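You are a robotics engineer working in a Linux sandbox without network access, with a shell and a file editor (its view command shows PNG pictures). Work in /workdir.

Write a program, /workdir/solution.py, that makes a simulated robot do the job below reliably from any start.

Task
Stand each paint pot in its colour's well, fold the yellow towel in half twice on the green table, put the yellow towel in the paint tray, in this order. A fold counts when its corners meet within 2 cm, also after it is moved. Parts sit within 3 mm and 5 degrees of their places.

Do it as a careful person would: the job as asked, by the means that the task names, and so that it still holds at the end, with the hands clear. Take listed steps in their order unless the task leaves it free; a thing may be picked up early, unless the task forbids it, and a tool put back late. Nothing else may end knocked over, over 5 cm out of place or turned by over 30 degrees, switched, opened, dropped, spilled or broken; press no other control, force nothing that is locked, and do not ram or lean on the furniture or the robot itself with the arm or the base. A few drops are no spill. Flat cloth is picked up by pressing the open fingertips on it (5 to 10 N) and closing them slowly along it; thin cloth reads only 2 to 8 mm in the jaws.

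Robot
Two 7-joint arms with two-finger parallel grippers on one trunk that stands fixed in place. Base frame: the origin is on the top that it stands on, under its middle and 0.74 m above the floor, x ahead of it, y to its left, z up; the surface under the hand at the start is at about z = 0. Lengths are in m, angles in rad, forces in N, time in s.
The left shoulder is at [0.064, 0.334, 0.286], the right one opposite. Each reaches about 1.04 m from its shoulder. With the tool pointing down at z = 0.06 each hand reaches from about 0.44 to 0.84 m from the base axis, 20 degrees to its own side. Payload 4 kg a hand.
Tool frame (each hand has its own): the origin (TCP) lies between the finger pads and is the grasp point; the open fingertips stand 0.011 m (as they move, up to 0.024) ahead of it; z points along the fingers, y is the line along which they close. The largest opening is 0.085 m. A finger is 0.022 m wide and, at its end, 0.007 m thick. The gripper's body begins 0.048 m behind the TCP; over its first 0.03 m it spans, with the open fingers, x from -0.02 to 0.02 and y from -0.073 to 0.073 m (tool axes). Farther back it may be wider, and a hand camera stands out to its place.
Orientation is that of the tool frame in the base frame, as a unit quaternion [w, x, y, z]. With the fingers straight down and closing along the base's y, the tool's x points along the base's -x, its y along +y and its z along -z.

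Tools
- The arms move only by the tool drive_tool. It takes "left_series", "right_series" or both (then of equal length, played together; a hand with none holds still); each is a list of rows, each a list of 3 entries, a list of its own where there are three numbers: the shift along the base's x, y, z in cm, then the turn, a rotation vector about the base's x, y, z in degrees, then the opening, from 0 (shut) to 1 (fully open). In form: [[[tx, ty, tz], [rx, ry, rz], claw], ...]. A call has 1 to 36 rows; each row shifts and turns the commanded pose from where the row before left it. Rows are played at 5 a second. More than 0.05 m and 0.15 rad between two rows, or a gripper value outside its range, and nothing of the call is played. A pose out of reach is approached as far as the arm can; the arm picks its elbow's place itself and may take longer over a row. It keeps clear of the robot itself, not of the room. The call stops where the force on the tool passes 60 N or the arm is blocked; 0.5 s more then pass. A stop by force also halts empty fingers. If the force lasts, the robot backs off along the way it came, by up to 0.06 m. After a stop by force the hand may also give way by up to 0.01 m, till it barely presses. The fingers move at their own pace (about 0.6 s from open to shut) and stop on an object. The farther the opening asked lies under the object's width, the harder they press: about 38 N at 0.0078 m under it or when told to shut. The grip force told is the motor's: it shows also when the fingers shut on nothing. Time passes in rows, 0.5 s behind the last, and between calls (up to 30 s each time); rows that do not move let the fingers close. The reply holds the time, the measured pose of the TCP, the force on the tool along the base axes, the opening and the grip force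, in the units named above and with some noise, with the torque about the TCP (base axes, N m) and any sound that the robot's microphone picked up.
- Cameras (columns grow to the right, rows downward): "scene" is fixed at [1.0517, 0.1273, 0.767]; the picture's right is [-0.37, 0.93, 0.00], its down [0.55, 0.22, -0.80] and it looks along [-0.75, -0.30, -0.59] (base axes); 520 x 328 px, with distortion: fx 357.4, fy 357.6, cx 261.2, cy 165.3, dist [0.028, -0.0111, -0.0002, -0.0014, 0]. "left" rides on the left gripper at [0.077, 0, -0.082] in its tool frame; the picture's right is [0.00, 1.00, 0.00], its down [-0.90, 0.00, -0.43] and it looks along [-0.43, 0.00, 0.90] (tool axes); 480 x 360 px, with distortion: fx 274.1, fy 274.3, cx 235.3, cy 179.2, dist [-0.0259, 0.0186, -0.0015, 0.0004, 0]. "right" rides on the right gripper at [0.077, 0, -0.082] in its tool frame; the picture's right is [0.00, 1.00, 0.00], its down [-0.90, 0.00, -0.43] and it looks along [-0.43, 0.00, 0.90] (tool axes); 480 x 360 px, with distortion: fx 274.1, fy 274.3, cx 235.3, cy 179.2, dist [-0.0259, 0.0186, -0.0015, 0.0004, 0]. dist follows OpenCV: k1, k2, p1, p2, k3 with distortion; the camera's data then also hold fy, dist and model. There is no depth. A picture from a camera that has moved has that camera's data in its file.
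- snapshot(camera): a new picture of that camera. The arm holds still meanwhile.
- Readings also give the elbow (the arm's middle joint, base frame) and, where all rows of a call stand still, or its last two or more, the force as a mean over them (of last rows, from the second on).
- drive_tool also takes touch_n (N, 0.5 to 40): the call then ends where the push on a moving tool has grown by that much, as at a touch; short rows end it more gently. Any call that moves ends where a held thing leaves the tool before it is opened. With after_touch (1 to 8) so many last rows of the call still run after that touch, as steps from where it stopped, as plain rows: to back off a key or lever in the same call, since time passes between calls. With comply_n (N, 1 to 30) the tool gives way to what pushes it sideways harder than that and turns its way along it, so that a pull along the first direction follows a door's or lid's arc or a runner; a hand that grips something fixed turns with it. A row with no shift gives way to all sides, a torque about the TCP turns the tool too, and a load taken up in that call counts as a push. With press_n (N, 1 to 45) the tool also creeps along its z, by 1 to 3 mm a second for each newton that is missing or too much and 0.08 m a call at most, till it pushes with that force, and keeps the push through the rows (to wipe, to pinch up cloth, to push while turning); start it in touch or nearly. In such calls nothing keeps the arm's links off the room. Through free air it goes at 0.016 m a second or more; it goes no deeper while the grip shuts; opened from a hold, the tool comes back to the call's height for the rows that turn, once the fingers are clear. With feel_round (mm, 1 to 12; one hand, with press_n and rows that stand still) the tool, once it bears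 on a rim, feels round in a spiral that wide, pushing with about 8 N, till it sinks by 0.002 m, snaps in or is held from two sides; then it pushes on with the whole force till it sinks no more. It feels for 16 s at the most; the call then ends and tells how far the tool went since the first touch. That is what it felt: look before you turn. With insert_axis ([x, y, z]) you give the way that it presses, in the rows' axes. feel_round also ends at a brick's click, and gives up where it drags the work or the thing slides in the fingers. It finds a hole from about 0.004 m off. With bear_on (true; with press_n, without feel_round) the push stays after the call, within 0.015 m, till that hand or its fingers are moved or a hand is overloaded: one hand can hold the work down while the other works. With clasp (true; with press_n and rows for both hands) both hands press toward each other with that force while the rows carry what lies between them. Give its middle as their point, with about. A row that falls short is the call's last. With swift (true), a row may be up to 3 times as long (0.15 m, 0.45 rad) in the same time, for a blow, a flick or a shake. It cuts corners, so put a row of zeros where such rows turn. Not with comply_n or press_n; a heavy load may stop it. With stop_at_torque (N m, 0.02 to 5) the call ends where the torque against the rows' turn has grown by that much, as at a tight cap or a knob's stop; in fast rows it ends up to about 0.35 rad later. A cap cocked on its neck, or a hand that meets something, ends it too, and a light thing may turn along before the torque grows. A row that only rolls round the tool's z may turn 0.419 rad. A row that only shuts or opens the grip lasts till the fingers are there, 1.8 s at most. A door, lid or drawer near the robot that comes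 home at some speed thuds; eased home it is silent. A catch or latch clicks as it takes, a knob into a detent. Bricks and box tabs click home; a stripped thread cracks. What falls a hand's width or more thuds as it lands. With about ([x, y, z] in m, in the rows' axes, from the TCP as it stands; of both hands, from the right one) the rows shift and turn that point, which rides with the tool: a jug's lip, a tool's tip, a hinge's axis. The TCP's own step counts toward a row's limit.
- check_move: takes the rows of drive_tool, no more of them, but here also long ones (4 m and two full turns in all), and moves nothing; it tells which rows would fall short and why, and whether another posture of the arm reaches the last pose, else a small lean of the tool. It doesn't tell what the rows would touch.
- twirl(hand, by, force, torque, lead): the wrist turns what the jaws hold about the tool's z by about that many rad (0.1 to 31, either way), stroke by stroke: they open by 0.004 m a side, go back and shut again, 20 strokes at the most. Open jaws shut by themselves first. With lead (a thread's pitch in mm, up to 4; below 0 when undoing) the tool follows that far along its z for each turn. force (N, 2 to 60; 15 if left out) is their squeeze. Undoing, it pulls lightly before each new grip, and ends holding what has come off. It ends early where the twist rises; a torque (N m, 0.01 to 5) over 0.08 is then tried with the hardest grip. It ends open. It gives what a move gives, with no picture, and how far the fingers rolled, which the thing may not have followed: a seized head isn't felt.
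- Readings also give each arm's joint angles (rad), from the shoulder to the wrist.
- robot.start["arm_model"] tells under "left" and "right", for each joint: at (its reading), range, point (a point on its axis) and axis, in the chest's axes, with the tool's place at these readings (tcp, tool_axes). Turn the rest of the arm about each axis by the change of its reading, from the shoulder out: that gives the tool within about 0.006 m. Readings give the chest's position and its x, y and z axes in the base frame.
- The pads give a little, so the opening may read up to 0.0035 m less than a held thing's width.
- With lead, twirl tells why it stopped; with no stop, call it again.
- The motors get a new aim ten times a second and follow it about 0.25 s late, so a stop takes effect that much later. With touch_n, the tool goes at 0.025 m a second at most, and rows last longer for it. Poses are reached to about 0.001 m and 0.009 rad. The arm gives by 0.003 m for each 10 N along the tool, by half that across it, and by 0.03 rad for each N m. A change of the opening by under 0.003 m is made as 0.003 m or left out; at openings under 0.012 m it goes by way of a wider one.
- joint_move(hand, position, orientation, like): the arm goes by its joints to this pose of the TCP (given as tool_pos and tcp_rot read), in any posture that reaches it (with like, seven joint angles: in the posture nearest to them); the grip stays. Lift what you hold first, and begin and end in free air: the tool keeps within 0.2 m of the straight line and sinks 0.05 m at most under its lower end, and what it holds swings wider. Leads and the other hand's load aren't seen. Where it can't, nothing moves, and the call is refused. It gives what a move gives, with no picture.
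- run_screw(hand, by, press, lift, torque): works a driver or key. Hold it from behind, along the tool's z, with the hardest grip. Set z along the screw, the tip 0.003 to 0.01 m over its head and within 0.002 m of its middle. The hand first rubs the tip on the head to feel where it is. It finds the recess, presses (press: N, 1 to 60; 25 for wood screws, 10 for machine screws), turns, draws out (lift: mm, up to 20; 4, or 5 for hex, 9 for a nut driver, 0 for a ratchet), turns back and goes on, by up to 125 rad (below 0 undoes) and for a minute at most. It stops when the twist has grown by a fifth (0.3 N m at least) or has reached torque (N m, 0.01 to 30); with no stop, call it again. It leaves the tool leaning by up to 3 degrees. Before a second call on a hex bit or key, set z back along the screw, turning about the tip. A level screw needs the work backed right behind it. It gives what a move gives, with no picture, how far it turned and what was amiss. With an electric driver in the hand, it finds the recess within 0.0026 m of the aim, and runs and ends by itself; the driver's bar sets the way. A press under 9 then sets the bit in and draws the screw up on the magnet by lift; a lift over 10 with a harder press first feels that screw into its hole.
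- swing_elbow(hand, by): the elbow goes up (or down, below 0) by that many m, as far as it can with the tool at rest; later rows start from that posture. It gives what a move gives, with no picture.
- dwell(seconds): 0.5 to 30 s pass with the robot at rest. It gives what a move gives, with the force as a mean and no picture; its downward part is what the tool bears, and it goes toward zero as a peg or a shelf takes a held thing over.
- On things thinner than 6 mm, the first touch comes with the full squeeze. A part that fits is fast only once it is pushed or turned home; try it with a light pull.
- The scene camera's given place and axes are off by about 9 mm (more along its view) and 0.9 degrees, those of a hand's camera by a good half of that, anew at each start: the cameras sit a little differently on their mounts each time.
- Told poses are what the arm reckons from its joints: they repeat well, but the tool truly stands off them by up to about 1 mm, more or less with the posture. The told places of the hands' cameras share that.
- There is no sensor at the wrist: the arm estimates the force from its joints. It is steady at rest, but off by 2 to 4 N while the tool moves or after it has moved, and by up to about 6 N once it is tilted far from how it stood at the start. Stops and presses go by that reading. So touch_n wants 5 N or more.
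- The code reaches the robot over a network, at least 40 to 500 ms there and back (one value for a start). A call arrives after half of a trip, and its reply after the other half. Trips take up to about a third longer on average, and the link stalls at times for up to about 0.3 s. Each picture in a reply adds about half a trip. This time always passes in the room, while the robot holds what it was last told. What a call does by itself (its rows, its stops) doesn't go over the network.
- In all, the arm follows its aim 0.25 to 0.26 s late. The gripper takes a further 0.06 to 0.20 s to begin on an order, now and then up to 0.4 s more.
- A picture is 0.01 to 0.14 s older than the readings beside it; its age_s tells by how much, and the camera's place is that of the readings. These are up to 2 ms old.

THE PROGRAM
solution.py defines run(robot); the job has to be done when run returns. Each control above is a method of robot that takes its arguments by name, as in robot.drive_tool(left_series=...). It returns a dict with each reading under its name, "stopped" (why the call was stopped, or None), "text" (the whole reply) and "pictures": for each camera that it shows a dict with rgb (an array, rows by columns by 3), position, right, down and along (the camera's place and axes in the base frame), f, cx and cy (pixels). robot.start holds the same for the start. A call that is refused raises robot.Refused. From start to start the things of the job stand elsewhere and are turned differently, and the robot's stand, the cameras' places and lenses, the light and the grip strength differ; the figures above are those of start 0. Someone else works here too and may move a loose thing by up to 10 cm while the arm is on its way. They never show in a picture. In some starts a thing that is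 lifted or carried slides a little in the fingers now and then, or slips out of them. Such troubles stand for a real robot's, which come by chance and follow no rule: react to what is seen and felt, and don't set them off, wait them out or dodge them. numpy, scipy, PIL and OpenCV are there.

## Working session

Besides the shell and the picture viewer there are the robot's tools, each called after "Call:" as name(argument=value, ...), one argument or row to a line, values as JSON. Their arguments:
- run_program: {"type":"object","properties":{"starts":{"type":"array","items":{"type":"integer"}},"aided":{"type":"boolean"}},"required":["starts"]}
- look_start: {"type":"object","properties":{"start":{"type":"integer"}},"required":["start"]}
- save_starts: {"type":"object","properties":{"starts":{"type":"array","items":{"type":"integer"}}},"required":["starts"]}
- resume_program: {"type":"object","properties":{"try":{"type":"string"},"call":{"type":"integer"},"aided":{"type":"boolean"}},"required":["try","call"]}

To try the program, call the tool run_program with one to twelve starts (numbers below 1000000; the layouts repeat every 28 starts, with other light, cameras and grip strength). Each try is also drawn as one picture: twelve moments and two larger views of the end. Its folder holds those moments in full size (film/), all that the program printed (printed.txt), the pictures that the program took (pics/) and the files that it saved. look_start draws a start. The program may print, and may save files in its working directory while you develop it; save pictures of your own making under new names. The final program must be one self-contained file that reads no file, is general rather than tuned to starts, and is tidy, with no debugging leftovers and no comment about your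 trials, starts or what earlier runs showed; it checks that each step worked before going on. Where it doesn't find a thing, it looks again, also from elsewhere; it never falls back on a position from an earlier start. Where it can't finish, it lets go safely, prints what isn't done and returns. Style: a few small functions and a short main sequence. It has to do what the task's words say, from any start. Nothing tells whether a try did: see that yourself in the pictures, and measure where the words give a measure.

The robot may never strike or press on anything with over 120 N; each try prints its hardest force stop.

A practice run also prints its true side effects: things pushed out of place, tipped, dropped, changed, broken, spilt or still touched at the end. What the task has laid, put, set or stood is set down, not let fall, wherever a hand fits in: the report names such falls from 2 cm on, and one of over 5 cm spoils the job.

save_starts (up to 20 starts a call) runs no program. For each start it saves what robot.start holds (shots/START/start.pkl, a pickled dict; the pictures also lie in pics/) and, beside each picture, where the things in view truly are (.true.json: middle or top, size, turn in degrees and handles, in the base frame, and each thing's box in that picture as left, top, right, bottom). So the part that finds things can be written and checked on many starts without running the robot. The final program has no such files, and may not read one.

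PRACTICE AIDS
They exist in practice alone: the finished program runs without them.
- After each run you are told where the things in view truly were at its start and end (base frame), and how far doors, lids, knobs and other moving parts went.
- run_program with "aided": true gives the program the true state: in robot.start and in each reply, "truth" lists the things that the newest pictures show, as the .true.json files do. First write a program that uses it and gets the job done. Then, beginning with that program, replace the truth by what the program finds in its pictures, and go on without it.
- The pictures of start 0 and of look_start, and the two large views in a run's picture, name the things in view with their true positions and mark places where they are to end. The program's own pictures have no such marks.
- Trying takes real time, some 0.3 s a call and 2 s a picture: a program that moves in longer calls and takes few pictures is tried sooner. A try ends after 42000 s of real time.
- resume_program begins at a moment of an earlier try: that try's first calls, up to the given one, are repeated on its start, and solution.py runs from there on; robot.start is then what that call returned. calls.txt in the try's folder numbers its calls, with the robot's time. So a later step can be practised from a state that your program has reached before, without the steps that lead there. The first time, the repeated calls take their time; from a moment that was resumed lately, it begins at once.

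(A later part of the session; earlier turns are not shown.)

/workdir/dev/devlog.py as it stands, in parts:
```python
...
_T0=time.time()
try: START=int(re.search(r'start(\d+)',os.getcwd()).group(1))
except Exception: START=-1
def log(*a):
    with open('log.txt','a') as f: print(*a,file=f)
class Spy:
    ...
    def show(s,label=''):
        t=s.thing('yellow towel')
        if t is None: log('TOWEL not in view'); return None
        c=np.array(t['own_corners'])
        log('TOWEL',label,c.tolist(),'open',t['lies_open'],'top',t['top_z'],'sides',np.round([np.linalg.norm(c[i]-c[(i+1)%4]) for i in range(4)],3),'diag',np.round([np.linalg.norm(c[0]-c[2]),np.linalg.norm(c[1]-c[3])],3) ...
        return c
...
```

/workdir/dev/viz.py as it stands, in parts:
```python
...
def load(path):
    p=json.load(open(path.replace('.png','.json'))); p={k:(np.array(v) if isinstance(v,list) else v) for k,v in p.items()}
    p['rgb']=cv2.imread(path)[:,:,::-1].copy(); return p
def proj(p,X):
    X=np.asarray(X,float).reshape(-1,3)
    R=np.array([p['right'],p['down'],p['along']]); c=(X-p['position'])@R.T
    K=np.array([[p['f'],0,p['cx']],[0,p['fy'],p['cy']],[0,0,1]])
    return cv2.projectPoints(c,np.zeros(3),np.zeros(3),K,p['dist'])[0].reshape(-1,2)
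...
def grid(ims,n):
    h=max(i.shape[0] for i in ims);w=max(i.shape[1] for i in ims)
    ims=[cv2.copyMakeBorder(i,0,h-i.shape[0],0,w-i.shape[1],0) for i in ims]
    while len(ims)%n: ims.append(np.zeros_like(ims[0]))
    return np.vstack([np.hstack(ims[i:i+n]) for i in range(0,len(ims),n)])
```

Call:
run_program(
  starts=[15,9,24,1,3,23,21,17],
  aided=true,
)

```text
start 15: the program ran to its end; ended at 94 s after 45 calls; force stops 0; side effects: none; picture: runs/006_start15/film.png
truly, at the start (base frame, m): yellow paint pot middle [0.317, -0.434, 0.024], turned 69.0 degrees; orange paint pot middle [0.144, -0.506, 0.024], turned 111.0 degrees; red paint pot middle [0.34, -0.521, 0.024], turned 62.0 degrees; pink paint pot middle [0.033, -0.429, 0.024], turned -97.0 degrees; purple paint pot middle [0.299, -0.651, 0.024], turned 166.0 degrees; blue paint pot middle [0.36, -0.582, 0.024], turned -98.0 degrees; teal paint pot middle [0.072, -0.574, 0.024], turned -1.0 degrees; green paint pot middle [0.194, -0.614, 0.024], turned 19.0 degrees; black paint pot middle [0.112, -0.651, 0.024], turned 96.0 degrees; yellow towel middle [0.251, -0.197, 0.02], its own corners [[0.212, -0.323, 0.001], [0.312, -0.217, 0.001], [0.255, -0.065, 0.001], [0.129, -0.248, 0.001]], 29% lying open; green table top [0.151, -0.2, 0.0], turned -90.0 degrees; paint tray top [0.286, 0.135, 0.005], turned 90.0 degrees; paint tray middle [0.286, 0.11, 0.013], turned 90.0 degrees; folded orange shirt middle [0.279, -1.07, 0.031], turned 91.0 degrees; folded orange shirt middle [0.276, -1.074, 0.01], turned 89.0 degrees
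truly, at the end (base frame, m): yellow paint pot middle [0.317, -0.434, 0.024], turned 69.0 degrees; orange paint pot middle [0.144, -0.506, 0.024], turned 111.0 degrees; red paint pot middle [0.34, -0.521, 0.024], turned 62.0 degrees; pink paint pot middle [0.033, -0.429, 0.024], turned -97.0 degrees; purple paint pot middle [0.299, -0.651, 0.024], turned 166.0 degrees; blue paint pot middle [0.36, -0.582, 0.024], turned -98.0 degrees; teal paint pot middle [0.072, -0.574, 0.024], turned -1.0 degrees; green paint pot middle [0.194, -0.614, 0.024], turned 19.0 degrees; black paint pot middle [0.112, -0.651, 0.024], turned 96.0 degrees; yellow towel middle [0.354, -0.203, 0.009], its own corners [[0.462, -0.392, 0.018], [0.409, -0.037, 0.003], [0.223, -0.074, 0.004], [0.249, -0.361, 0.001]], 61% lying open; green table top [0.151, -0.2, 0.0], turned -90.0 degrees; paint tray top [0.286, 0.135, 0.005], turned 90.0 degrees; paint tray middle [0.286, 0.11, 0.013], turned 90.0 degrees

start 9: the program ran to its end; ended at 104 s after 44 calls; force stops 0; side effects: none; picture: runs/006_start9/film.png
truly, at the start (base frame, m): yellow paint pot middle [0.381, -0.569, 0.024], turned 129.0 degrees; orange paint pot middle [0.265, -0.616, 0.024], turned -10.0 degrees; red paint pot middle [0.264, -0.401, 0.024], turned 143.0 degrees; pink paint pot middle [0.137, -0.543, 0.024], turned 122.0 degrees; purple paint pot middle [0.381, -0.733, 0.024], turned -64.0 degrees; blue paint pot middle [0.153, -0.705, 0.024], turned 39.0 degrees; teal paint pot middle [0.364, -0.637, 0.024], turned 113.0 degrees; green paint pot middle [0.148, -0.432, 0.024], turned 10.0 degrees; black paint pot middle [0.027, -0.553, 0.024], turned 95.0 degrees; yellow towel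 middle [0.204, -0.199, 0.022], its own corners [[0.194, -0.337, 0.001], [0.252, -0.198, 0.001], [0.155, -0.095, 0.001], [0.127, -0.241, 0.001]], 22% lying open; paint tray top [0.286, 0.135, 0.005], turned 90.0 degrees; paint tray middle [0.286, 0.11, 0.013], turned 90.0 degrees
truly, at the end (base frame, m): yellow paint pot middle [0.381, -0.569, 0.024], turned 129.0 degrees; orange paint pot middle [0.265, -0.616, 0.024], turned -10.0 degrees; red paint pot middle [0.264, -0.401, 0.024], turned 143.0 degrees; pink paint pot middle [0.137, -0.543, 0.024], turned 122.0 degrees; purple paint pot middle [0.381, -0.733, 0.024], turned -64.0 degrees; blue paint pot middle [0.153, -0.705, 0.024], turned 39.0 degrees; teal paint pot middle [0.364, -0.637, 0.024], turned 113.0 degrees; green paint pot middle [0.148, -0.432, 0.024], turned 10.0 degrees; black paint pot middle [0.027, -0.553, 0.024], turned 95.0 degrees; yellow towel middle [0.317, -0.318, 0.014], its own corners [[0.433, -0.388, 0.022], [0.208, -0.291, 0.001], [0.402, -0.173, 0.001], [0.212, -0.325, 0.009]], 35% lying open; green table top [0.151, -0.2, 0.0], turned -90.0 degrees; paint tray top [0.286, 0.135, 0.005], turned 90.0 degrees; paint tray middle [0.286, 0.11, 0.013], turned 90.0 degrees

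start 24: the program ran to its end; ended at 93 s after 43 calls; force stops 1, the hardest at 124 N; side effects: none; picture: runs/006_start24/film.png
truly, at the start (base frame, m): yellow paint pot middle [0.082, -0.035, 0.024], turned -12.0 degrees; orange paint pot middle [0.159, -0.208, 0.024], turned 170.0 degrees; red paint pot middle [0.17, -0.108, 0.024], turned -161.0 degrees; pink paint pot middle [0.107, -0.136, 0.024], turned 37.0 degrees; purple paint pot middle [0.331, -0.345, 0.024], turned -150.0 degrees; blue paint pot middle [0.017, -0.126, 0.024], turned -130.0 degrees; teal paint pot middle [0.35, -0.235, 0.024], turned -105.0 degrees; green paint pot middle [0.141, -0.303, 0.024], turned -115.0 degrees; black paint pot middle [0.254, -0.042, 0.024], turned 83.0 degrees; yellow towel middle [0.215, 0.22, 0.021], its own corners [[0.182, 0.098, 0.001], [0.265, 0.205, 0.001], [0.209, 0.343, 0.001], [0.174, 0.138, 0.003]], 24% lying open; green table top [0.151, 0.2, 0.0], turned -90.0 degrees; paint tray top [0.286, 0.535, 0.005], turned 90.0 degrees; paint tray middle [0.286, 0.51, 0.013], turned 90.0 degrees
truly, at the end (base frame, m): yellow paint pot middle [0.082, -0.035, 0.024], turned -12.0 degrees; orange paint pot middle [0.159, -0.208, 0.024], turned 170.0 degrees; red paint pot middle [0.17, -0.108, 0.024], turned -161.0 degrees; pink paint pot middle [0.107, -0.136, 0.024], turned 37.0 degrees; purple paint pot middle [0.331, -0.345, 0.024], turned -150.0 degrees; blue paint pot middle [0.017, -0.126, 0.024], turned -130.0 degrees; teal paint pot middle [0.35, -0.235, 0.024], turned -105.0 degrees; green paint pot middle [0.141, -0.303, 0.024], turned -115.0 degrees; black paint pot middle [0.254, -0.042, 0.024], turned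 83.0 degrees; yellow towel middle [0.324, 0.268, 0.016], its own corners [[0.338, 0.121, 0.001], [0.258, 0.194, 0.027], [0.466, 0.336, 0.009], [0.213, 0.291, 0.012]], 25% lying open; green table top [0.151, 0.2, 0.0], turned -90.0 degrees; paint tray top [0.282, 0.536, 0.005], turned 90.0 degrees; paint tray middle [0.282, 0.511, 0.013], turned 90.0 degrees

start 1: the program ran to its end; ended at 78 s after 43 calls; force stops 0; side effects: none; picture: runs/006_start1/film.png
truly, at the start (base frame, m): yellow paint pot middle [0.449, -0.435, 0.024], turned -30.0 degrees; orange paint pot middle [0.24, -0.523, 0.024], turned 116.0 degrees; red paint pot middle [0.236, -0.662, 0.024], turned 3.0 degrees; pink paint pot middle [0.328, -0.601, 0.024], turned 136.0 degrees; purple paint pot middle [0.445, -0.72, 0.024], turned -179.0 degrees; blue paint pot middle [0.256, -0.385, 0.024], turned 142.0 degrees; teal paint pot middle [0.12, -0.574, 0.024], turned -56.0 degrees; green paint pot middle [0.351, -0.737, 0.024], turned 108.0 degrees; black paint pot middle [0.165, -0.727, 0.024], turned -89.0 degrees; yellow towel middle [0.243, -0.219, 0.021], its own corners [[0.277, -0.342, 0.001], [0.295, -0.209, 0.001], [0.166, -0.125, 0.001], [0.218, -0.331, 0.001]], 26% lying open; paint tray top [0.286, 0.135, 0.005], turned 90.0 degrees; folded orange shirt middle [0.279, -1.07, 0.031], turned 91.0 degrees; folded orange shirt middle [0.276, -1.074, 0.01], turned 89.0 degrees; paint tray middle [0.286, 0.11, 0.013], turned 90.0 degrees
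truly, at the end (base frame, m): yellow paint pot middle [0.473, -0.452, 0.024], turned -55.0 degrees; orange paint pot middle [0.24, -0.523, 0.024], turned 116.0 degrees; red paint pot middle [0.236, -0.662, 0.024], turned 3.0 degrees; pink paint pot middle [0.328, -0.601, 0.024], turned 136.0 degrees; purple paint pot middle [0.445, -0.72, 0.024], turned -179.0 degrees; blue paint pot middle [0.256, -0.385, 0.024], turned 142.0 degrees; teal paint pot middle [0.12, -0.574, 0.024], turned -56.0 degrees; green paint pot middle [0.351, -0.737, 0.024], turned 108.0 degrees; black paint pot middle [0.165, -0.727, 0.024], turned -89.0 degrees; yellow towel middle [0.338, -0.318, 0.011], its own corners [[0.487, -0.38, 0.001], [0.165, -0.268, 0.001], [0.447, -0.194, 0.005], [0.231, -0.342, 0.016]], 38% lying open; green table top [0.151, -0.2, 0.0], turned -90.0 degrees; paint tray top [0.304, 0.135, 0.005], turned 92.0 degrees; paint tray middle [0.305, 0.11, 0.013], turned 92.0 degrees

start 3: the program ran to its end; ended at 116 s after 45 calls; force stops 0; side effects: none; picture: runs/006_start3/film.png
truly, at the start (base frame, m): yellow paint pot middle [0.438, -0.488, 0.024], turned -142.0 degrees; orange paint pot middle [0.264, -0.609, 0.024], turned -32.0 degrees; red paint pot middle [0.352, -0.596, 0.024], turned 91.0 degrees; pink paint pot middle [0.087, -0.505, 0.024], turned 115.0 degrees; purple paint pot middle [0.424, -0.589, 0.024], turned 55.0 degrees; blue paint pot middle [0.184, -0.558, 0.024], turned 179.0 degrees; teal paint pot middle [0.219, -0.426, 0.024], turned -169.0 degrees; green paint pot middle [0.335, -0.402, 0.024], turned 161.0 degrees; black paint pot middle [0.062, -0.598, 0.024], turned -78.0 degrees; yellow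 towel middle [0.228, -0.175, 0.022], its own corners [[0.235, -0.297, 0.001], [0.276, -0.164, 0.001], [0.188, -0.057, 0.001], [0.143, -0.253, 0.001]], 25% lying open; green table top [0.151, -0.2, 0.0], turned -90.0 degrees; paint tray top [0.286, 0.135, 0.005], turned 90.0 degrees; paint tray middle [0.286, 0.11, 0.013], turned 90.0 degrees; folded orange shirt middle [0.279, -1.07, 0.031], turned 91.0 degrees; folded orange shirt middle [0.276, -1.074, 0.01], turned 89.0 degrees
truly, at the end (base frame, m): yellow paint pot middle [0.438, -0.488, 0.024], turned -142.0 degrees; orange paint pot middle [0.264, -0.609, 0.024], turned -32.0 degrees; red paint pot middle [0.352, -0.596, 0.024], turned 91.0 degrees; pink paint pot middle [0.087, -0.505, 0.024], turned 115.0 degrees; purple paint pot middle [0.424, -0.589, 0.024], turned 55.0 degrees; blue paint pot middle [0.184, -0.558, 0.024], turned 179.0 degrees; teal paint pot middle [0.219, -0.426, 0.024], turned -169.0 degrees; green paint pot middle [0.335, -0.402, 0.024], turned 161.0 degrees; black paint pot middle [0.062, -0.598, 0.024], turned -78.0 degrees; yellow towel middle [0.318, -0.352, 0.016], its own corners [[0.201, -0.362, 0.003], [0.256, -0.3, 0.002], [0.43, -0.291, 0.015], [0.245, -0.42, 0.001]], 24% lying open; green table top [0.151, -0.2, 0.0], turned -90.0 degrees; paint tray top [0.286, 0.135, 0.005], turned 90.0 degrees; paint tray middle [0.286, 0.11, 0.013], turned 90.0 degrees

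start 23: the program ran to its end; ended at 109 s after 45 calls; force stops 0; side effects: none; picture: runs/006_start23/film.png
truly, at the start (base frame, m): yellow paint pot middle [0.077, -0.168, 0.024], turned 39.0 degrees; orange paint pot middle [0.375, 0.036, 0.024], turned -113.0 degrees; red paint pot middle [0.102, -0.046, 0.024], turned 152.0 degrees; pink paint pot middle [0.258, -0.281, 0.024], turned -141.0 degrees; purple paint pot middle [0.269, -0.06, 0.024], turned -167.0 degrees; blue paint pot middle [0.326, -0.208, 0.024], turned -164.0 degrees; teal paint pot middle [0.444, 0.012, 0.024], turned 102.0 degrees; green paint pot middle [0.314, -0.143, 0.024], turned -16.0 degrees; black paint pot middle [0.399, -0.25, 0.024], turned -7.0 degrees; yellow towel middle [0.232, 0.125, 0.02], its own corners [[0.197, -0.008, 0.001], [0.285, 0.11, 0.001], [0.213, 0.235, 0.001], [0.09, 0.123, 0.001]], 28% lying open; green table top [0.151, 0.2, 0.0], turned -90.0 degrees; paint tray top [0.286, 0.535, 0.005], turned 90.0 degrees; paint tray middle [0.286, 0.51, 0.013], turned 90.0 degrees
truly, at the end (base frame, m): yellow paint pot middle [0.077, -0.168, 0.024], turned 39.0 degrees; orange paint pot middle [0.337, -0.107, 0.017], turned 66.0 degrees; red paint pot middle [0.102, -0.046, 0.024], turned 152.0 degrees; pink paint pot middle [0.258, -0.281, 0.024], turned -141.0 degrees; purple paint pot middle [0.269, -0.06, 0.024], turned -167.0 degrees; blue paint pot middle [0.326, -0.208, 0.024], turned -164.0 degrees; teal paint pot middle [0.471, 0.002, 0.024], turned 70.0 degrees; green paint pot middle [0.314, -0.143, 0.024], turned -16.0 degrees; black paint pot middle [0.399, -0.25, 0.024], turned -7.0 degrees; yellow towel middle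 [0.314, 0.052, 0.015], its own corners [[0.285, -0.069, 0.001], [0.298, 0.079, 0.001], [0.285, 0.12, 0.004], [0.395, 0.02, 0.012]], 34% lying open; green table top [0.151, 0.2, 0.0], turned -90.0 degrees; paint tray top [0.286, 0.535, 0.005], turned 90.0 degrees; paint tray middle [0.286, 0.51, 0.013], turned 90.0 degrees

start 21: the program ran to its end; ended at 102 s after 45 calls; force stops 0; side effects: none; picture: runs/006_start21/film.png
truly, at the start (base frame, m): yellow paint pot middle [0.179, -0.108, 0.024], turned 12.0 degrees; orange paint pot middle [0.443, -0.221, 0.024], turned -159.0 degrees; red paint pot middle [0.462, 0.071, 0.024], turned -84.0 degrees; pink paint pot middle [0.385, -0.013, 0.024], turned -84.0 degrees; purple paint pot middle [0.418, -0.092, 0.024], turned -82.0 degrees; blue paint pot middle [0.379, -0.255, 0.024], turned 47.0 degrees; teal paint pot middle [0.085, -0.171, 0.024], turned -162.0 degrees; green paint pot middle [0.264, -0.148, 0.024], turned 128.0 degrees; black paint pot middle [0.235, 0.009, 0.024], turned -148.0 degrees; yellow towel middle [0.262, 0.204, 0.02], its own corners [[0.226, 0.075, 0.001], [0.319, 0.185, 0.001], [0.283, 0.359, 0.001], [0.172, 0.17, 0.001]], 30% lying open; paint tray top [0.286, 0.535, 0.005], turned 90.0 degrees; paint tray middle [0.286, 0.51, 0.013], turned 90.0 degrees
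truly, at the end (base frame, m): yellow paint pot middle [0.179, -0.108, 0.024], turned 12.0 degrees; orange paint pot middle [0.443, -0.221, 0.024], turned -159.0 degrees; red paint pot middle [0.462, 0.071, 0.024], turned -84.0 degrees; pink paint pot middle [0.385, -0.013, 0.024], turned -84.0 degrees; purple paint pot middle [0.418, -0.092, 0.024], turned -82.0 degrees; blue paint pot middle [0.379, -0.255, 0.024], turned 47.0 degrees; teal paint pot middle [0.085, -0.171, 0.024], turned -162.0 degrees; green paint pot middle [0.264, -0.148, 0.024], turned 128.0 degrees; black paint pot middle [0.235, 0.009, 0.024], turned -148.0 degrees; yellow towel middle [0.3, 0.256, 0.014], its own corners [[0.346, 0.151, 0.001], [0.214, 0.37, 0.017], [0.469, 0.322, 0.011], [0.205, 0.208, 0.003]], 37% lying open; green table top [0.151, 0.2, 0.0], turned -90.0 degrees; paint tray top [0.286, 0.535, 0.005], turned 90.0 degrees; paint tray middle [0.286, 0.51, 0.013], turned 90.0 degrees

start 17: the program ran to its end; ended at 96 s after 45 calls; force stops 0; side effects: none; picture: runs/006_start17/film.png
truly, at the start (base frame, m): yellow paint pot middle [0.432, -0.476, 0.024], turned -138.0 degrees; orange paint pot middle [0.293, -0.686, 0.024], turned 152.0 degrees; red paint pot middle [0.391, -0.407, 0.024], turned -112.0 degrees; pink paint pot middle [0.223, -0.436, 0.024], turned -3.0 degrees; purple paint pot middle [0.452, -0.536, 0.024], turned -98.0 degrees; blue paint pot middle [0.212, -0.549, 0.024], turned 28.0 degrees; teal paint pot middle [0.381, -0.673, 0.024], turned 38.0 degrees; green paint pot middle [0.108, -0.412, 0.024], turned 160.0 degrees; black paint pot middle [0.19, -0.689, 0.024], turned -28.0 degrees; yellow towel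 middle [0.217, -0.186, 0.02], its own corners [[0.19, -0.312, 0.001], [0.269, -0.195, 0.001], [0.199, -0.067, 0.001], [0.114, -0.241, 0.001]], 26% lying open; paint tray top [0.286, 0.135, 0.005], turned 90.0 degrees; folded orange shirt middle [0.279, -1.07, 0.031], turned 91.0 degrees; paint tray middle [0.286, 0.11, 0.013], turned 90.0 degrees; folded orange shirt middle [0.276, -1.074, 0.01], turned 89.0 degrees
truly, at the end (base frame, m): yellow paint pot middle [0.432, -0.476, 0.024], turned -138.0 degrees; orange paint pot middle [0.293, -0.686, 0.024], turned 152.0 degrees; red paint pot middle [0.396, -0.424, 0.024], turned -122.0 degrees; pink paint pot middle [0.223, -0.436, 0.024], turned -3.0 degrees; purple paint pot middle [0.452, -0.536, 0.024], turned -98.0 degrees; blue paint pot middle [0.212, -0.549, 0.024], turned 28.0 degrees; teal paint pot middle [0.381, -0.673, 0.024], turned 38.0 degrees; green paint pot middle [0.108, -0.412, 0.024], turned 160.0 degrees; black paint pot middle [0.19, -0.689, 0.024], turned -28.0 degrees; yellow towel middle [0.394, -0.275, 0.008], its own corners [[0.339, -0.466, 0.001], [0.327, -0.29, 0.002], [0.451, -0.067, 0.001], [0.257, -0.227, 0.001]], 49% lying open; green table top [0.151, -0.2, 0.0], turned -90.0 degrees; paint tray top [0.286, 0.135, 0.005], turned 90.0 degrees; paint tray middle [0.286, 0.11, 0.013], turned 90.0 degrees
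```

```bash
cd /workdir; cat >> dev/viz.py <<'EOF'
import glob,re
def snaps(d):
    out=[]
    for f in sorted(glob.glob(d+'/s[0-9]*.pkl')):
        s=pickle.load(open(f,'rb')); s['pic']['rgb']=cv2.imdecode(s['png'],1)[:,:,::-1].copy(); s['file']=f; out.append(s)
    return out
def towel(s):
    t=[t for t in (s['truth'] or []) if t['name']=='yellow towel']
    return t[0] if t else None
def marked(s,zoom=None,size=(384,288),mark=True):
    im=s['pic']['rgb'][:,:,::-1].copy(); t=towel(s)
    o=np.zeros(2);k=1.0
    if zoom and t is not None:
        c=proj(s['pic'],t['centre'])[0]; d=np.linalg.norm(np.array(t['centre'])-s['pic']['position']); w=zoom*s['pic']['f']/d
        k=size[0]/w; o=c-np.array(size)/2/k
    else: k=size[0]/im.shape[1]
    im=cv2.warpAffine(im,np.array([[k,0,-o[0]*k],[0,k,-o[1]*k]]),size,flags=cv2.INTER_CUBIC)
    if t is not None and mark:
        for i,uv in enumerate(proj(s['pic'],t['own_corners'])):
            if np.abs(uv).max()<5000: cv2.putText(im,str(i),tuple(np.int32((uv-o)*k+[-4,4])),0,0.45,(0,0,255),1)
    cv2.putText(im,re.search(r'start(\d+)',s['file']).group(1)+' '+s['file'].split('/')[-1][1:4]+' '+s['tag'],(3,14),0,0.5,(255,255,255),1)
    return im
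EOF
python3 -c "
import sys; sys.path.insert(0,'dev')
from viz import *
ims=[]
for n in (15,9,24,1,3,23,21,17):
    S=snaps(f'runs/006_start{n}')
    ims+=[marked(s,0.65,(300,220)) for s in S if s['tag'] in('start','laid0','laid1') or (s['tag']=='hang' and s['camera']=='scene')]
cv2.imwrite('viz/a.png',grid(ims,5))
"; cut -c1-230 runs/006_start24/log.txt | grep -v snap | head -42
```

```text
[1] t=3.5 r=7 L 14  [0.1985, 0.6291, 0.2808] F [-0.8, 0.0, -0.8] gap 0.0853 q [-0.7, 0.1, 0.5, 1.9, -0.0, 1.2, 0.1]  
[2] t=6.7 r=12 R 8  [0.2681, 0.2197, 0.2648] F [-0.9, -0.9, -0.1] gap 0.0853 q [1.0, 0.8, -0.2, 0.8, -0.0, 1.6, 1.9]  
look None
TOWEL start [[0.182, 0.098, 0.001], [0.265, 0.205, 0.001], [0.209, 0.343, 0.001], [0.174, 0.138, 0.003]] open 0.24 top 0.062 sides [0.135 0.149 0.208 0.041] diag [0.246 0.113] {'centre': [0.215, 0.22, 0.021]}
TOWEL  [[0.182, 0.098, 0.001], [0.265, 0.205, 0.001], [0.209, 0.343, 0.001], [0.174, 0.138, 0.003]] open 0.24 top 0.062 sides [0.135 0.149 0.208 0.041] diag [0.246 0.113] {'centre': [0.215, 0.22, 0.021]}
[5] t=12.3 r=27 R 15  [0.1872, 0.1172, 0.037] F [-0.3, -0.6, 2.4] gap 0.0343 q [1.4, 0.7, 0.2, 1.8, -0.2, 0.6, 0.2]  
pinch right [  0.1872   0.1173   0.025  254.8642   0.    ] None
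[6] t=14.0 r=36 R 3 {'touch_n': 6} [0.187, 0.118, 0.0246] F [0.7, -0.8, 5.0] gap 0.0343 q [1.4, 0.8, 0.2, 1.8, -0.2, 0.6, 0.2] stopped in row 3 (right hand): the force on the tool changed by as much as was asked; the commanded pos
[7] t=16.6 r=55 R 6 {'press_n': 7} [0.1876, 0.1188, 0.0258] F [2.3, 1.9, 6.9] gap 0.0011 q [1.4, 0.8, 0.2, 1.8, -0.2, 0.6, 0.2]  
gap 0.0011
TOWEL  [[0.173, 0.099, 0.001], [0.265, 0.205, 0.001], [0.209, 0.343, 0.001], [0.163, 0.136, 0.005]] open 0.24 top 0.059 sides [0.14  0.149 0.212 0.039] diag [0.247 0.123] {'centre': [0.212, 0.22, 0.02]}
[9] t=20.2 r=89 L 11  [0.2115, 0.3372, 0.0395] F [0.1, 0.5, 2.1] gap 0.0343 q [-0.7, 0.7, 0.2, 2.5, -0.8, 0.7, 0.2]  
pinch left [  0.2117   0.3376   0.0267 -98.6028 -38.    ] None
[10] t=21.9 r=104 L 3 {'touch_n': 6} [0.2117, 0.3374, 0.027] F [0.3, 0.7, 2.9] gap 0.0348 q [-0.7, 0.8, 0.2, 2.5, -0.8, 0.7, 0.3] stopped in row 3 (left hand): the force on the tool changed by as much as was asked; the commanded p
[11] t=29.1 r=167 L 6 {'press_n': 7} [0.2118, 0.3356, 0.0276] F [-0.7, 0.1, 7.1] gap 0.0019 q [-0.7, 0.8, 0.2, 2.5, -0.8, 0.7, 0.3]  
gap 0.0019
room [np.float64(0.0007797531241432693), np.float64(0.026370284180682553)]
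[12] t=31.9 r=197 L 9  [0.2297, 0.3408, 0.3281] F [0.2, -1.1, -0.7] gap 0.0019 q [-0.3, -0.3, -0.1, 2.1, -0.0, 1.4, -1.4]  
[12] t=31.9 r=197 R 9  [0.2296, 0.0071, 0.3306] F [1.9, 1.5, 1.3] gap 0.0008 q [1.3, 0.2, 0.3, 1.6, -0.0, 1.4, 0.5]  
[13] t=34.0 r=217 L 3 {'touch_n': 6} [0.2294, 0.3697, 0.3278] F [-0.7, -1.6, -0.8] gap 0.0019 q [-0.3, -0.3, -0.1, 2.0, -0.0, 1.4, -1.3]  
[13] t=34.0 r=217 R 3 {'touch_n': 6} [0.2298, -0.0219, 0.3296] F [-1.4, -0.3, 2.6] gap 0.0008 q [1.3, 0.1, 0.3, 1.7, -0.0, 1.4, 0.5]  
stretch None
TOWEL hang [[0.23, -0.044, 0.297], [0.237, 0.265, 0.062], [0.22, 0.42, 0.31], [0.219, 0.154, 0.093]] open 0.16 top 0.32 sides [0.388 0.293 0.343 0.285] diag [0.464 0.117] {'centre': [0.231, 0.201, 0.219]}
room [np.float64(0.009426540412750511), np.float64(0.026634180228498165)]
[16] t=38.2 r=260 L 13  [0.4553, 0.3688, 0.0517] F [-11.2, -4.1, 44.1] gap 0.0016 q [-0.1, 0.6, -0.1, 2.0, 0.1, 0.5, -1.6]  
[16] t=38.2 r=260 R 13  [0.4549, -0.0215, 0.0347] F [-0.6, -0.8, 3.0] gap 0.0008 q [0.8, 0.8, 0.2, 1.7, -0.2, 0.7, 1.1]  
TOWEL laid held [[0.455, -0.043, 0.002], [0.256, 0.269, 0.001], [0.454, 0.424, 0.036], [0.273, 0.163, 0.001]] open 0.51 top 0.042 sides [0.37  0.254 0.32  0.275] diag [0.468 0.107] {'centre': [0.38, 0.202, 0.007]}
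[18] t=41.4 r=296 L 1  [0.4575, 0.3691, 0.0529] F [-0.2, -1.8, -0.4] gap 0.0305 q [-0.1, 0.6, -0.1, 2.0, 0.1, 0.5, -1.6]  
[18] t=41.4 r=296 R 1  [0.4547, -0.0215, 0.0346] F [0.3, -0.9, 2.5] gap 0.03 q [0.8, 0.8, 0.2, 1.7, -0.2, 0.7, 1.1]  
[19] t=43.0 r=306 L 3  [0.4542, 0.3695, 0.1415] F [0.4, -0.6, 0.6] gap 0.0305 q [-0.2, 0.4, -0.1, 1.9, 0.0, 0.8, -1.5]  
[19] t=43.0 r=306 R 3  [0.4547, -0.0211, 0.1599] F [-1.3, 0.9, 1.1] gap 0.03 q [0.8, 0.6, 0.2, 1.5, -0.2, 1.0, 1.0]  
[20] t=46.7 r=314 L 11  [0.2003, 0.6287, 0.279] F [0.3, -0.9, -0.7] gap 0.0305 q [-1.0, 0.1, 0.2, 1.9, -0.0, 1.2, 0.0]  
[21] t=49.7 r=322 R 7  [0.3102, 0.1231, 0.3629] F [-0.5, -0.9, 1.7] gap 0.0853 q [1.1, 0.4, 0.2, 1.3, -0.2, 1.4, 0.7]  
look None
TOWEL laid0 [[0.449, -0.046, 0.001], [0.256, 0.269, 0.001], [0.449, 0.426, 0.027], [0.273, 0.163, 0.001]] open 0.52 top 0.04 sides [0.369 0.25  0.318 0.273] diag [0.473 0.107] {'centre': [0.38, 0.202, 0.006]}
TOWEL  [[0.449, -0.046, 0.001], [0.256, 0.269, 0.001], [0.449, 0.426, 0.027], [0.273, 0.163, 0.001]] open 0.52 top 0.04 sides [0.369 0.25  0.318 0.273] diag [0.473 0.107] {'centre': [0.38, 0.202, 0.006]}
[25] t=54.7 r=340 R 10  [0.2735, 0.2589, 0.0369] F [0.6, -1.0, 1.4] gap 0.0335 q [1.2, 1.0, -0.0, 1.1, 0.0, 1.0, 1.4]  
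pinch right [  0.2736   0.2595   0.025  -28.3834   0.    ] None
[26] t=56.4 r=349 R 3 {'touch_n': 6} [0.2733, 0.2592, 0.0249] F [1.9, 1.4, 3.2] gap 0.0335 q [1.2, 1.0, -0.0, 1.1, 0.0, 1.0, 1.4] stopped in row 3 (right hand): the force on the tool changed by as much as was asked; the commanded 
[27] t=59.0 r=368 R 6 {'press_n': 7} [0.2734, 0.2604, 0.0255] F [-0.3, -1.8, 7.7] gap 0.0011 q [1.2, 1.0, -0.0, 1.1, 0.0, 1.0, 1.4]  
gap 0.0011
TOWEL  [[0.434, -0.047, 0.001], [0.242, 0.247, 0.017], [0.451, 0.426, 0.027], [0.272, 0.172, 0.001]] open 0.5 top 0.041 sides [0.352 0.275 0.312 0.272] diag [0.474 0.082] {'centre': [0.377, 0.204, 0.007]}
```

View /workdir/viz/a.png

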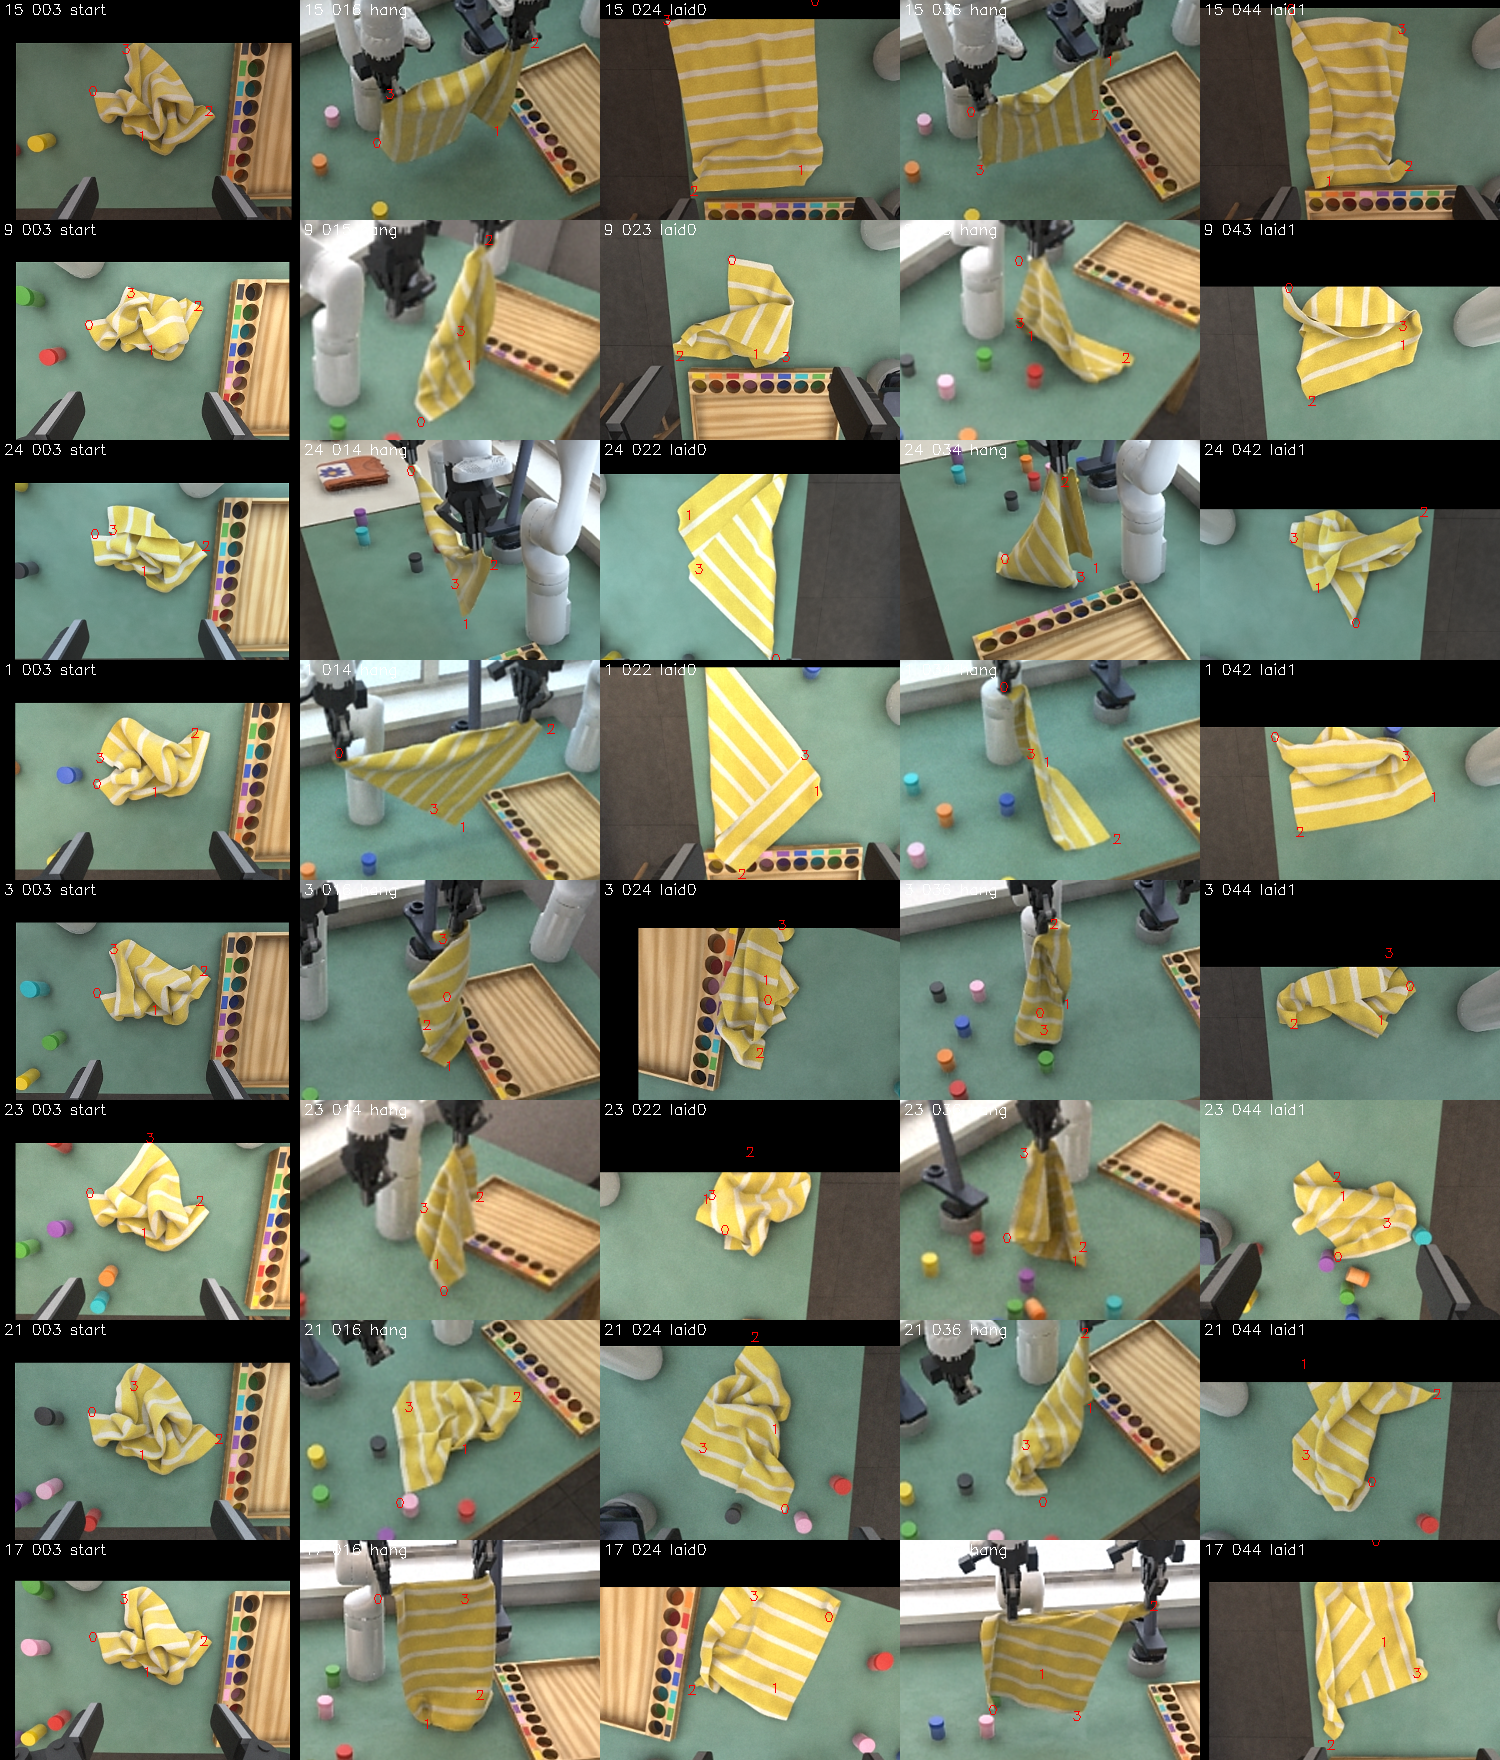

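```bash
cd /workdir; cat > dev/pinchlog.py <<'EOF'
import sys,re
for d in sys.argv[1:]:
    L=open(d+'/log.txt').read().split('\n'); print(d)
    for i,l in enumerate(L):
        if l.startswith('pinch'):
            h=l.split()[1][0].upper(); nums=re.findall(r'-?\d+\.\d*',l)
            out=[]
            for m in L[i+1:]:
                if m.startswith('pinch '+l.split()[1]): break
                g=re.match(r'\[(\d+)\] t=(\S+) r=\d+ (\w) \d+ (.*?)\[(\S+), (\S+), (\S+)\] F \[.*?, .*?, (\S+)\] gap (\S+) q \[.*?\] (.*)',m)
                if g and g.group(3)==h:
                    if float(g.group(9))>0.02 and len(out)>1: break
                    out.append('t%s z%.1f F%s g%.1f%s'%(g.group(2),float(g.group(7))*1000,g.group(8),float(g.group(9))*1000,' !'+g.group(10)[:60] if g.group(10).strip() and 'changed by' not in g.group(10) else ''))
            print('  ',h,[round(float(x),2) for x in nums],' | '.join(out[:5]))
EOF
python3 dev/pinchlog.py runs/006_start{15,9,1,3,23,21,17,24}; grep -h "TOWEL laid0" runs/006_start{15,17}/log.txt
```

```text
runs/006_start15
   L [0.25, -0.09, 0.03, 88.26, 0.0] t12.1 z25.5 F1.3 g34.6 | t14.7 z26.0 F7.3 g1.9 | t16.5 z56.4 F0.1 g1.9 | t37.2 z326.5 F0.4 g1.9 | t38.7 z329.9 F0.4 g1.9
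   R [0.14, -0.17, 0.03, -62.64, -24.0] t25.9 z27.3 F2.6 g33.6 | t33.5 z28.1 F8.6 g8.0 | t37.2 z328.5 F1.6 g1.9 | t38.7 z328.3 F1.4 g1.9 | t42.6 z37.4 F12.4 g1.9
   L [0.25, -0.11, 0.03, 130.1, 0.0] t59.0 z24.5 F1.9 g34.6 | t66.1 z25.3 F6.8 g1.3 | t78.0 z330.2 F0.1 g0.6 | t80.3 z331.0 F0.7 g0.6 | t84.1 z35.2 F2.1 g0.6
   R [0.25, -0.4, 0.03, 228.91, -24.0] t72.4 z26.8 F3.5 g34.6 | t75.0 z27.2 F7.3 g1.9 | t78.0 z328.9 F0.4 g1.9 | t80.3 z329.0 F0.5 g1.9 | t84.1 z33.4 F1.0 g1.9
runs/006_start9
   L [0.16, -0.11, 0.03, 115.23, 0.0] t12.9 z25.7 F2.5 g33.9 | t20.3 z26.9 F6.8 g3.5 | t22.4 z56.9 F0.1 g3.2 | t42.8 z326.5 F-0.3 g3.2 | t44.5 z326.6 F1.1 g3.2
   R [0.14, -0.18, 0.03, -43.5, -31.0] t36.4 z144.1 F0.3 g85.1 ! ['row 28 (row 28: joint 4 at its end (1 is at the shoulder) | t39.6 z140.4 F-0.2 g0.0 ! ['row 6 (row 6: joint 4 at its end (1 is at the shoulder);  | t42.8 z329.3 F-0.2 g0.0 | t44.5 z329.3 F0.7 g0.0 | t48.9 z34.0 F-0.4 g0.0
   L [0.32, -0.08, 0.03, 100.95, 0.0] t66.4 z28.8 F3.1 g34.6 | t73.6 z28.7 F7.0 g0.0 | t86.0 z330.3 F-0.5 g0.0 | t88.5 z330.5 F-0.7 g0.0 | t92.9 z35.2 F1.2 g0.0
   R [0.36, -0.26, 0.03, 100.89, 0.0] t80.2 z24.4 F3.7 g33.9 | t83.0 z25.4 F7.9 g1.3 | t86.0 z329.3 F-1.2 g0.6 | t88.5 z328.2 F0.0 g0.6 | t92.9 z33.1 F1.9 g0.6
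runs/006_start1
   L [0.18, -0.14, 0.03, 129.32, 0.0] t12.9 z26.1 F1.5 g34.4 | t15.4 z26.2 F7.6 g2.4 | t26.3 z329.5 F1.5 g2.0 | t28.1 z330.0 F0.2 g2.0 | t31.4 z50.1 F26.2 g2.0
   R [0.27, -0.33, 0.03, 116.57, -17.0] t20.1 z25.8 F2.2 g33.6 | t22.7 z26.6 F8.7 g3.2 | t26.3 z327.8 F0.9 g2.0 | t28.1 z328.0 F0.4 g2.0 | t31.4 z33.8 F2.7 g2.0
   L [0.26, -0.16, 0.03, 161.69, 0.0] t46.1 z25.2 F1.1 g33.6 | t53.7 z25.6 F6.9 g0.0 | t64.8 z330.2 F-1.8 g0.0 | t66.5 z329.8 F-1.8 g0.0 | t70.0 z34.7 F-0.8 g0.0
   R [0.45, -0.43, 0.03, 107.1, 0.0] t58.9 z23.3 F1.2 g34.0 | t61.3 z24.2 F7.0 g2.8 | t64.8 z325.4 F-0.8 g2.8 | t66.5 z330.0 F0.8 g2.8 | t70.0 z34.6 F0.0 g2.8
runs/006_start3
   L [0.16, -0.24, 0.03, 222.54, -10.0] t14.3 z25.8 F2.2 g34.1 | t17.5 z26.6 F5.9 g2.3 | t19.9 z55.9 F-0.3 g2.3 | t36.4 z330.1 F-0.2 g2.3 | t38.0 z329.7 F-0.1 g2.3
   R [0.25, -0.2, 0.03, 124.24, -31.0] t26.1 z26.7 F2.1 g34.8 | t33.4 z27.5 F9.1 g0.0 | t36.4 z327.9 F1.1 g0.0 | t38.0 z327.2 F1.6 g0.0 | t42.2 z32.0 F2.6 g0.0
   L [0.34, -0.08, 0.03, 143.47, 0.0] t57.6 z30.7 F1.4 g34.1 | t64.9 z30.4 F7.1 g0.0 | t86.2 z87.7 F-1.4 g0.0 ! ['row 2 (row 2: joint 4 at its end (1 is at the shoulder);  | t101.4 z328.3 F-1.3 g0.0 | t105.5 z33.3 F-0.8 g0.0
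   R [0.22, -0.11, 0.03, -16.61, -38.0] t77.8 z26.1 F5.5 g34.1 | t80.5 z26.4 F9.0 g2.1 | t86.2 z66.0 F1.9 g2.1 ! ['row 2 (row 2: joint 4 at its end (1 is at the shoulder);  | t101.4 z329.6 F1.3 g1.6 | t105.5 z34.4 F2.4 g1.6
runs/006_start23
   R [0.11, 0.12, 0.03, 180.81, 0.0] t15.3 z25.5 F2.1 g33.6 | t23.3 z26.1 F6.0 g0.0 | t41.5 z329.5 F-0.1 g0.0 | t43.2 z329.5 F0.6 g0.0 | t47.6 z34.3 F-0.2 g0.0
   L [0.22, 0.23, 0.03, -142.68, -24.0] t29.8 z28.2 F2.7 g33.6 | t37.2 z28.5 F7.9 g7.6 | t41.5 z327.0 F-1.0 g2.9 | t43.2 z326.5 F-0.9 g2.9 | t47.6 z32.3 F2.7 g2.9
   R [0.33, 0.25, 0.03, 216.3, 0.0] t62.9 z32.1 F2.6 g33.6 | t70.1 z32.3 F7.2 g7.6 | t73.0 z56.5 F-0.2 g2.4 | t91.4 z327.6 F-1.0 g2.4 | t93.2 z328.0 F-1.3 g2.4
   L [0.35, 0.13, 0.03, -80.14, -17.0] t80.0 z28.8 F3.3 g33.6 | t87.2 z28.9 F7.8 g0.0 | t91.4 z327.5 F0.9 g0.0 | t93.2 z327.4 F0.8 g0.0 | t97.8 z32.8 F-0.3 g0.0
runs/006_start21
   R [0.23, 0.09, 0.03, 254.41, 0.0] t13.7 z24.9 F3.0 g33.6 | t21.0 z25.7 F5.8 g1.1 | t23.2 z57.6 F0.0 g1.1 | t34.4 z114.8 F1.0 g1.1 !stopped in row 3 (left hand): the held thing left the tool;  | t45.9 z330.6 F0.6 g0.0
   L [0.19, 0.18, 0.03, 201.1, -24.0] t30.0 z26.2 F0.8 g34.8 | t33.0 z26.7 F7.3 g0.0 | t34.4 z95.1 F-1.7 g0.0 !stopped in row 3 (left hand): the held thing left the tool;  | t45.9 z329.9 F-1.4 g0.0 | t50.4 z34.8 F-1.5 g0.0
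   R [0.3, 0.18, 0.03, -178.88, 0.0] t67.9 z29.0 F3.5 g33.6 | t70.8 z29.3 F6.2 g0.8 | t82.7 z276.2 F-0.1 g0.0 !stopped in row 13 (right hand): the held thing left the tool | t86.5 z329.8 F-0.2 g0.0 | t91.2 z34.2 F0.6 g0.0
   L [0.29, 0.34, 0.03, -96.73, -17.0] t76.4 z25.3 F1.2 g34.0 | t79.5 z26.3 F7.2 g2.1 | t82.7 z274.3 F-1.4 g2.1 !stopped in row 13 (right hand): the held thing left the tool | t86.5 z330.1 F-2.0 g2.1 | t91.2 z35.5 F0.1 g2.1
runs/006_start17
   L [0.14, -0.23, 0.03, 208.1, -10.0] t15.0 z26.4 F1.5 g33.6 | t22.7 z27.5 F7.3 g8.4 | t25.0 z55.5 F-0.6 g2.4 | t37.0 z331.4 F-1.6 g4.4 | t38.5 z333.3 F0.0 g2.8 !stopped in row 3 (right hand): the arm was blocked; the comm
   R [0.21, -0.24, 0.03, 199.17, -24.0] t30.8 z26.7 F1.7 g34.8 | t33.5 z27.3 F6.9 g2.4 | t37.0 z329.2 F1.6 g2.4 | t38.5 z330.8 F0.5 g2.4 !stopped in row 3 (right hand): the arm was blocked; the comm | t42.3 z36.0 F1.5 g2.4
   L [0.26, -0.07, 0.03, 137.38, 0.0] t61.5 z24.9 F0.7 g34.4 | t68.8 z26.6 F7.9 g7.6 | t80.8 z329.5 F1.1 g2.4 | t82.3 z329.8 F0.6 g2.4 | t86.1 z35.1 F-0.2 g2.4
   R [0.31, -0.21, 0.03, 117.25, -10.0] t74.5 z26.1 F0.9 g34.4 | t77.1 z26.8 F9.3 g2.0 | t80.8 z327.3 F-0.7 g2.0 | t82.3 z328.2 F-0.8 g2.0 | t86.1 z32.7 F0.8 g2.0
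runs/006_start24
   R [0.19, 0.12, 0.03, 254.86, 0.0] t14.0 z24.6 F5.0 g34.3 | t16.6 z25.8 F6.9 g1.1 | t31.9 z330.6 F1.3 g0.8 | t34.0 z329.6 F2.6 g0.8 | t38.2 z34.7 F3.0 g0.8
   L [0.21, 0.34, 0.03, -98.6, -38.0] t21.9 z27.0 F2.9 g34.8 | t29.1 z27.6 F7.1 g1.9 | t31.9 z328.1 F-0.7 g1.9 | t34.0 z327.8 F-0.8 g1.9 | t38.2 z51.7 F44.1 g1.6
   R [0.27, 0.26, 0.03, -28.38, 0.0] t56.4 z24.9 F3.2 g33.5 | t59.0 z25.5 F7.7 g1.1 | t74.7 z302.3 F1.8 g0.0 !stopped in row 13 (right hand): the held thing left the tool | t78.2 z329.6 F3.2 g0.0 | t82.5 z34.4 F2.9 g0.0
   L [0.44, 0.41, 0.03, -108.43, 0.0] t64.0 z49.5 F0.9 g34.3 | t71.3 z50.3 F7.0 g2.7 | t74.7 z298.6 F-0.1 g2.4 !stopped in row 13 (right hand): the held thing left the tool | t78.2 z330.2 F-0.4 g2.4 | t82.5 z35.2 F0.7 g2.4
TOWEL laid0 [[0.229, -0.429, 0.001], [0.242, -0.093, 0.001], [0.489, -0.042, 0.005], [0.509, -0.39, 0.015]] open 0.88 top 0.031 sides [0.336 0.252 0.349 0.283] diag [0.466 0.4  ] {'centre': [0.354, -0.226, 0.005]}
TOWEL laid0 [[0.451, -0.289, 0.018], [0.292, -0.223, 0.002], [0.241, -0.052, 0.001], [0.452, -0.138, 0.004]] open 0.51 top 0.042 sides [0.173 0.178 0.228 0.152] diag [0.317 0.181] {'centre': [0.354, -0.156, 0.008]}
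```

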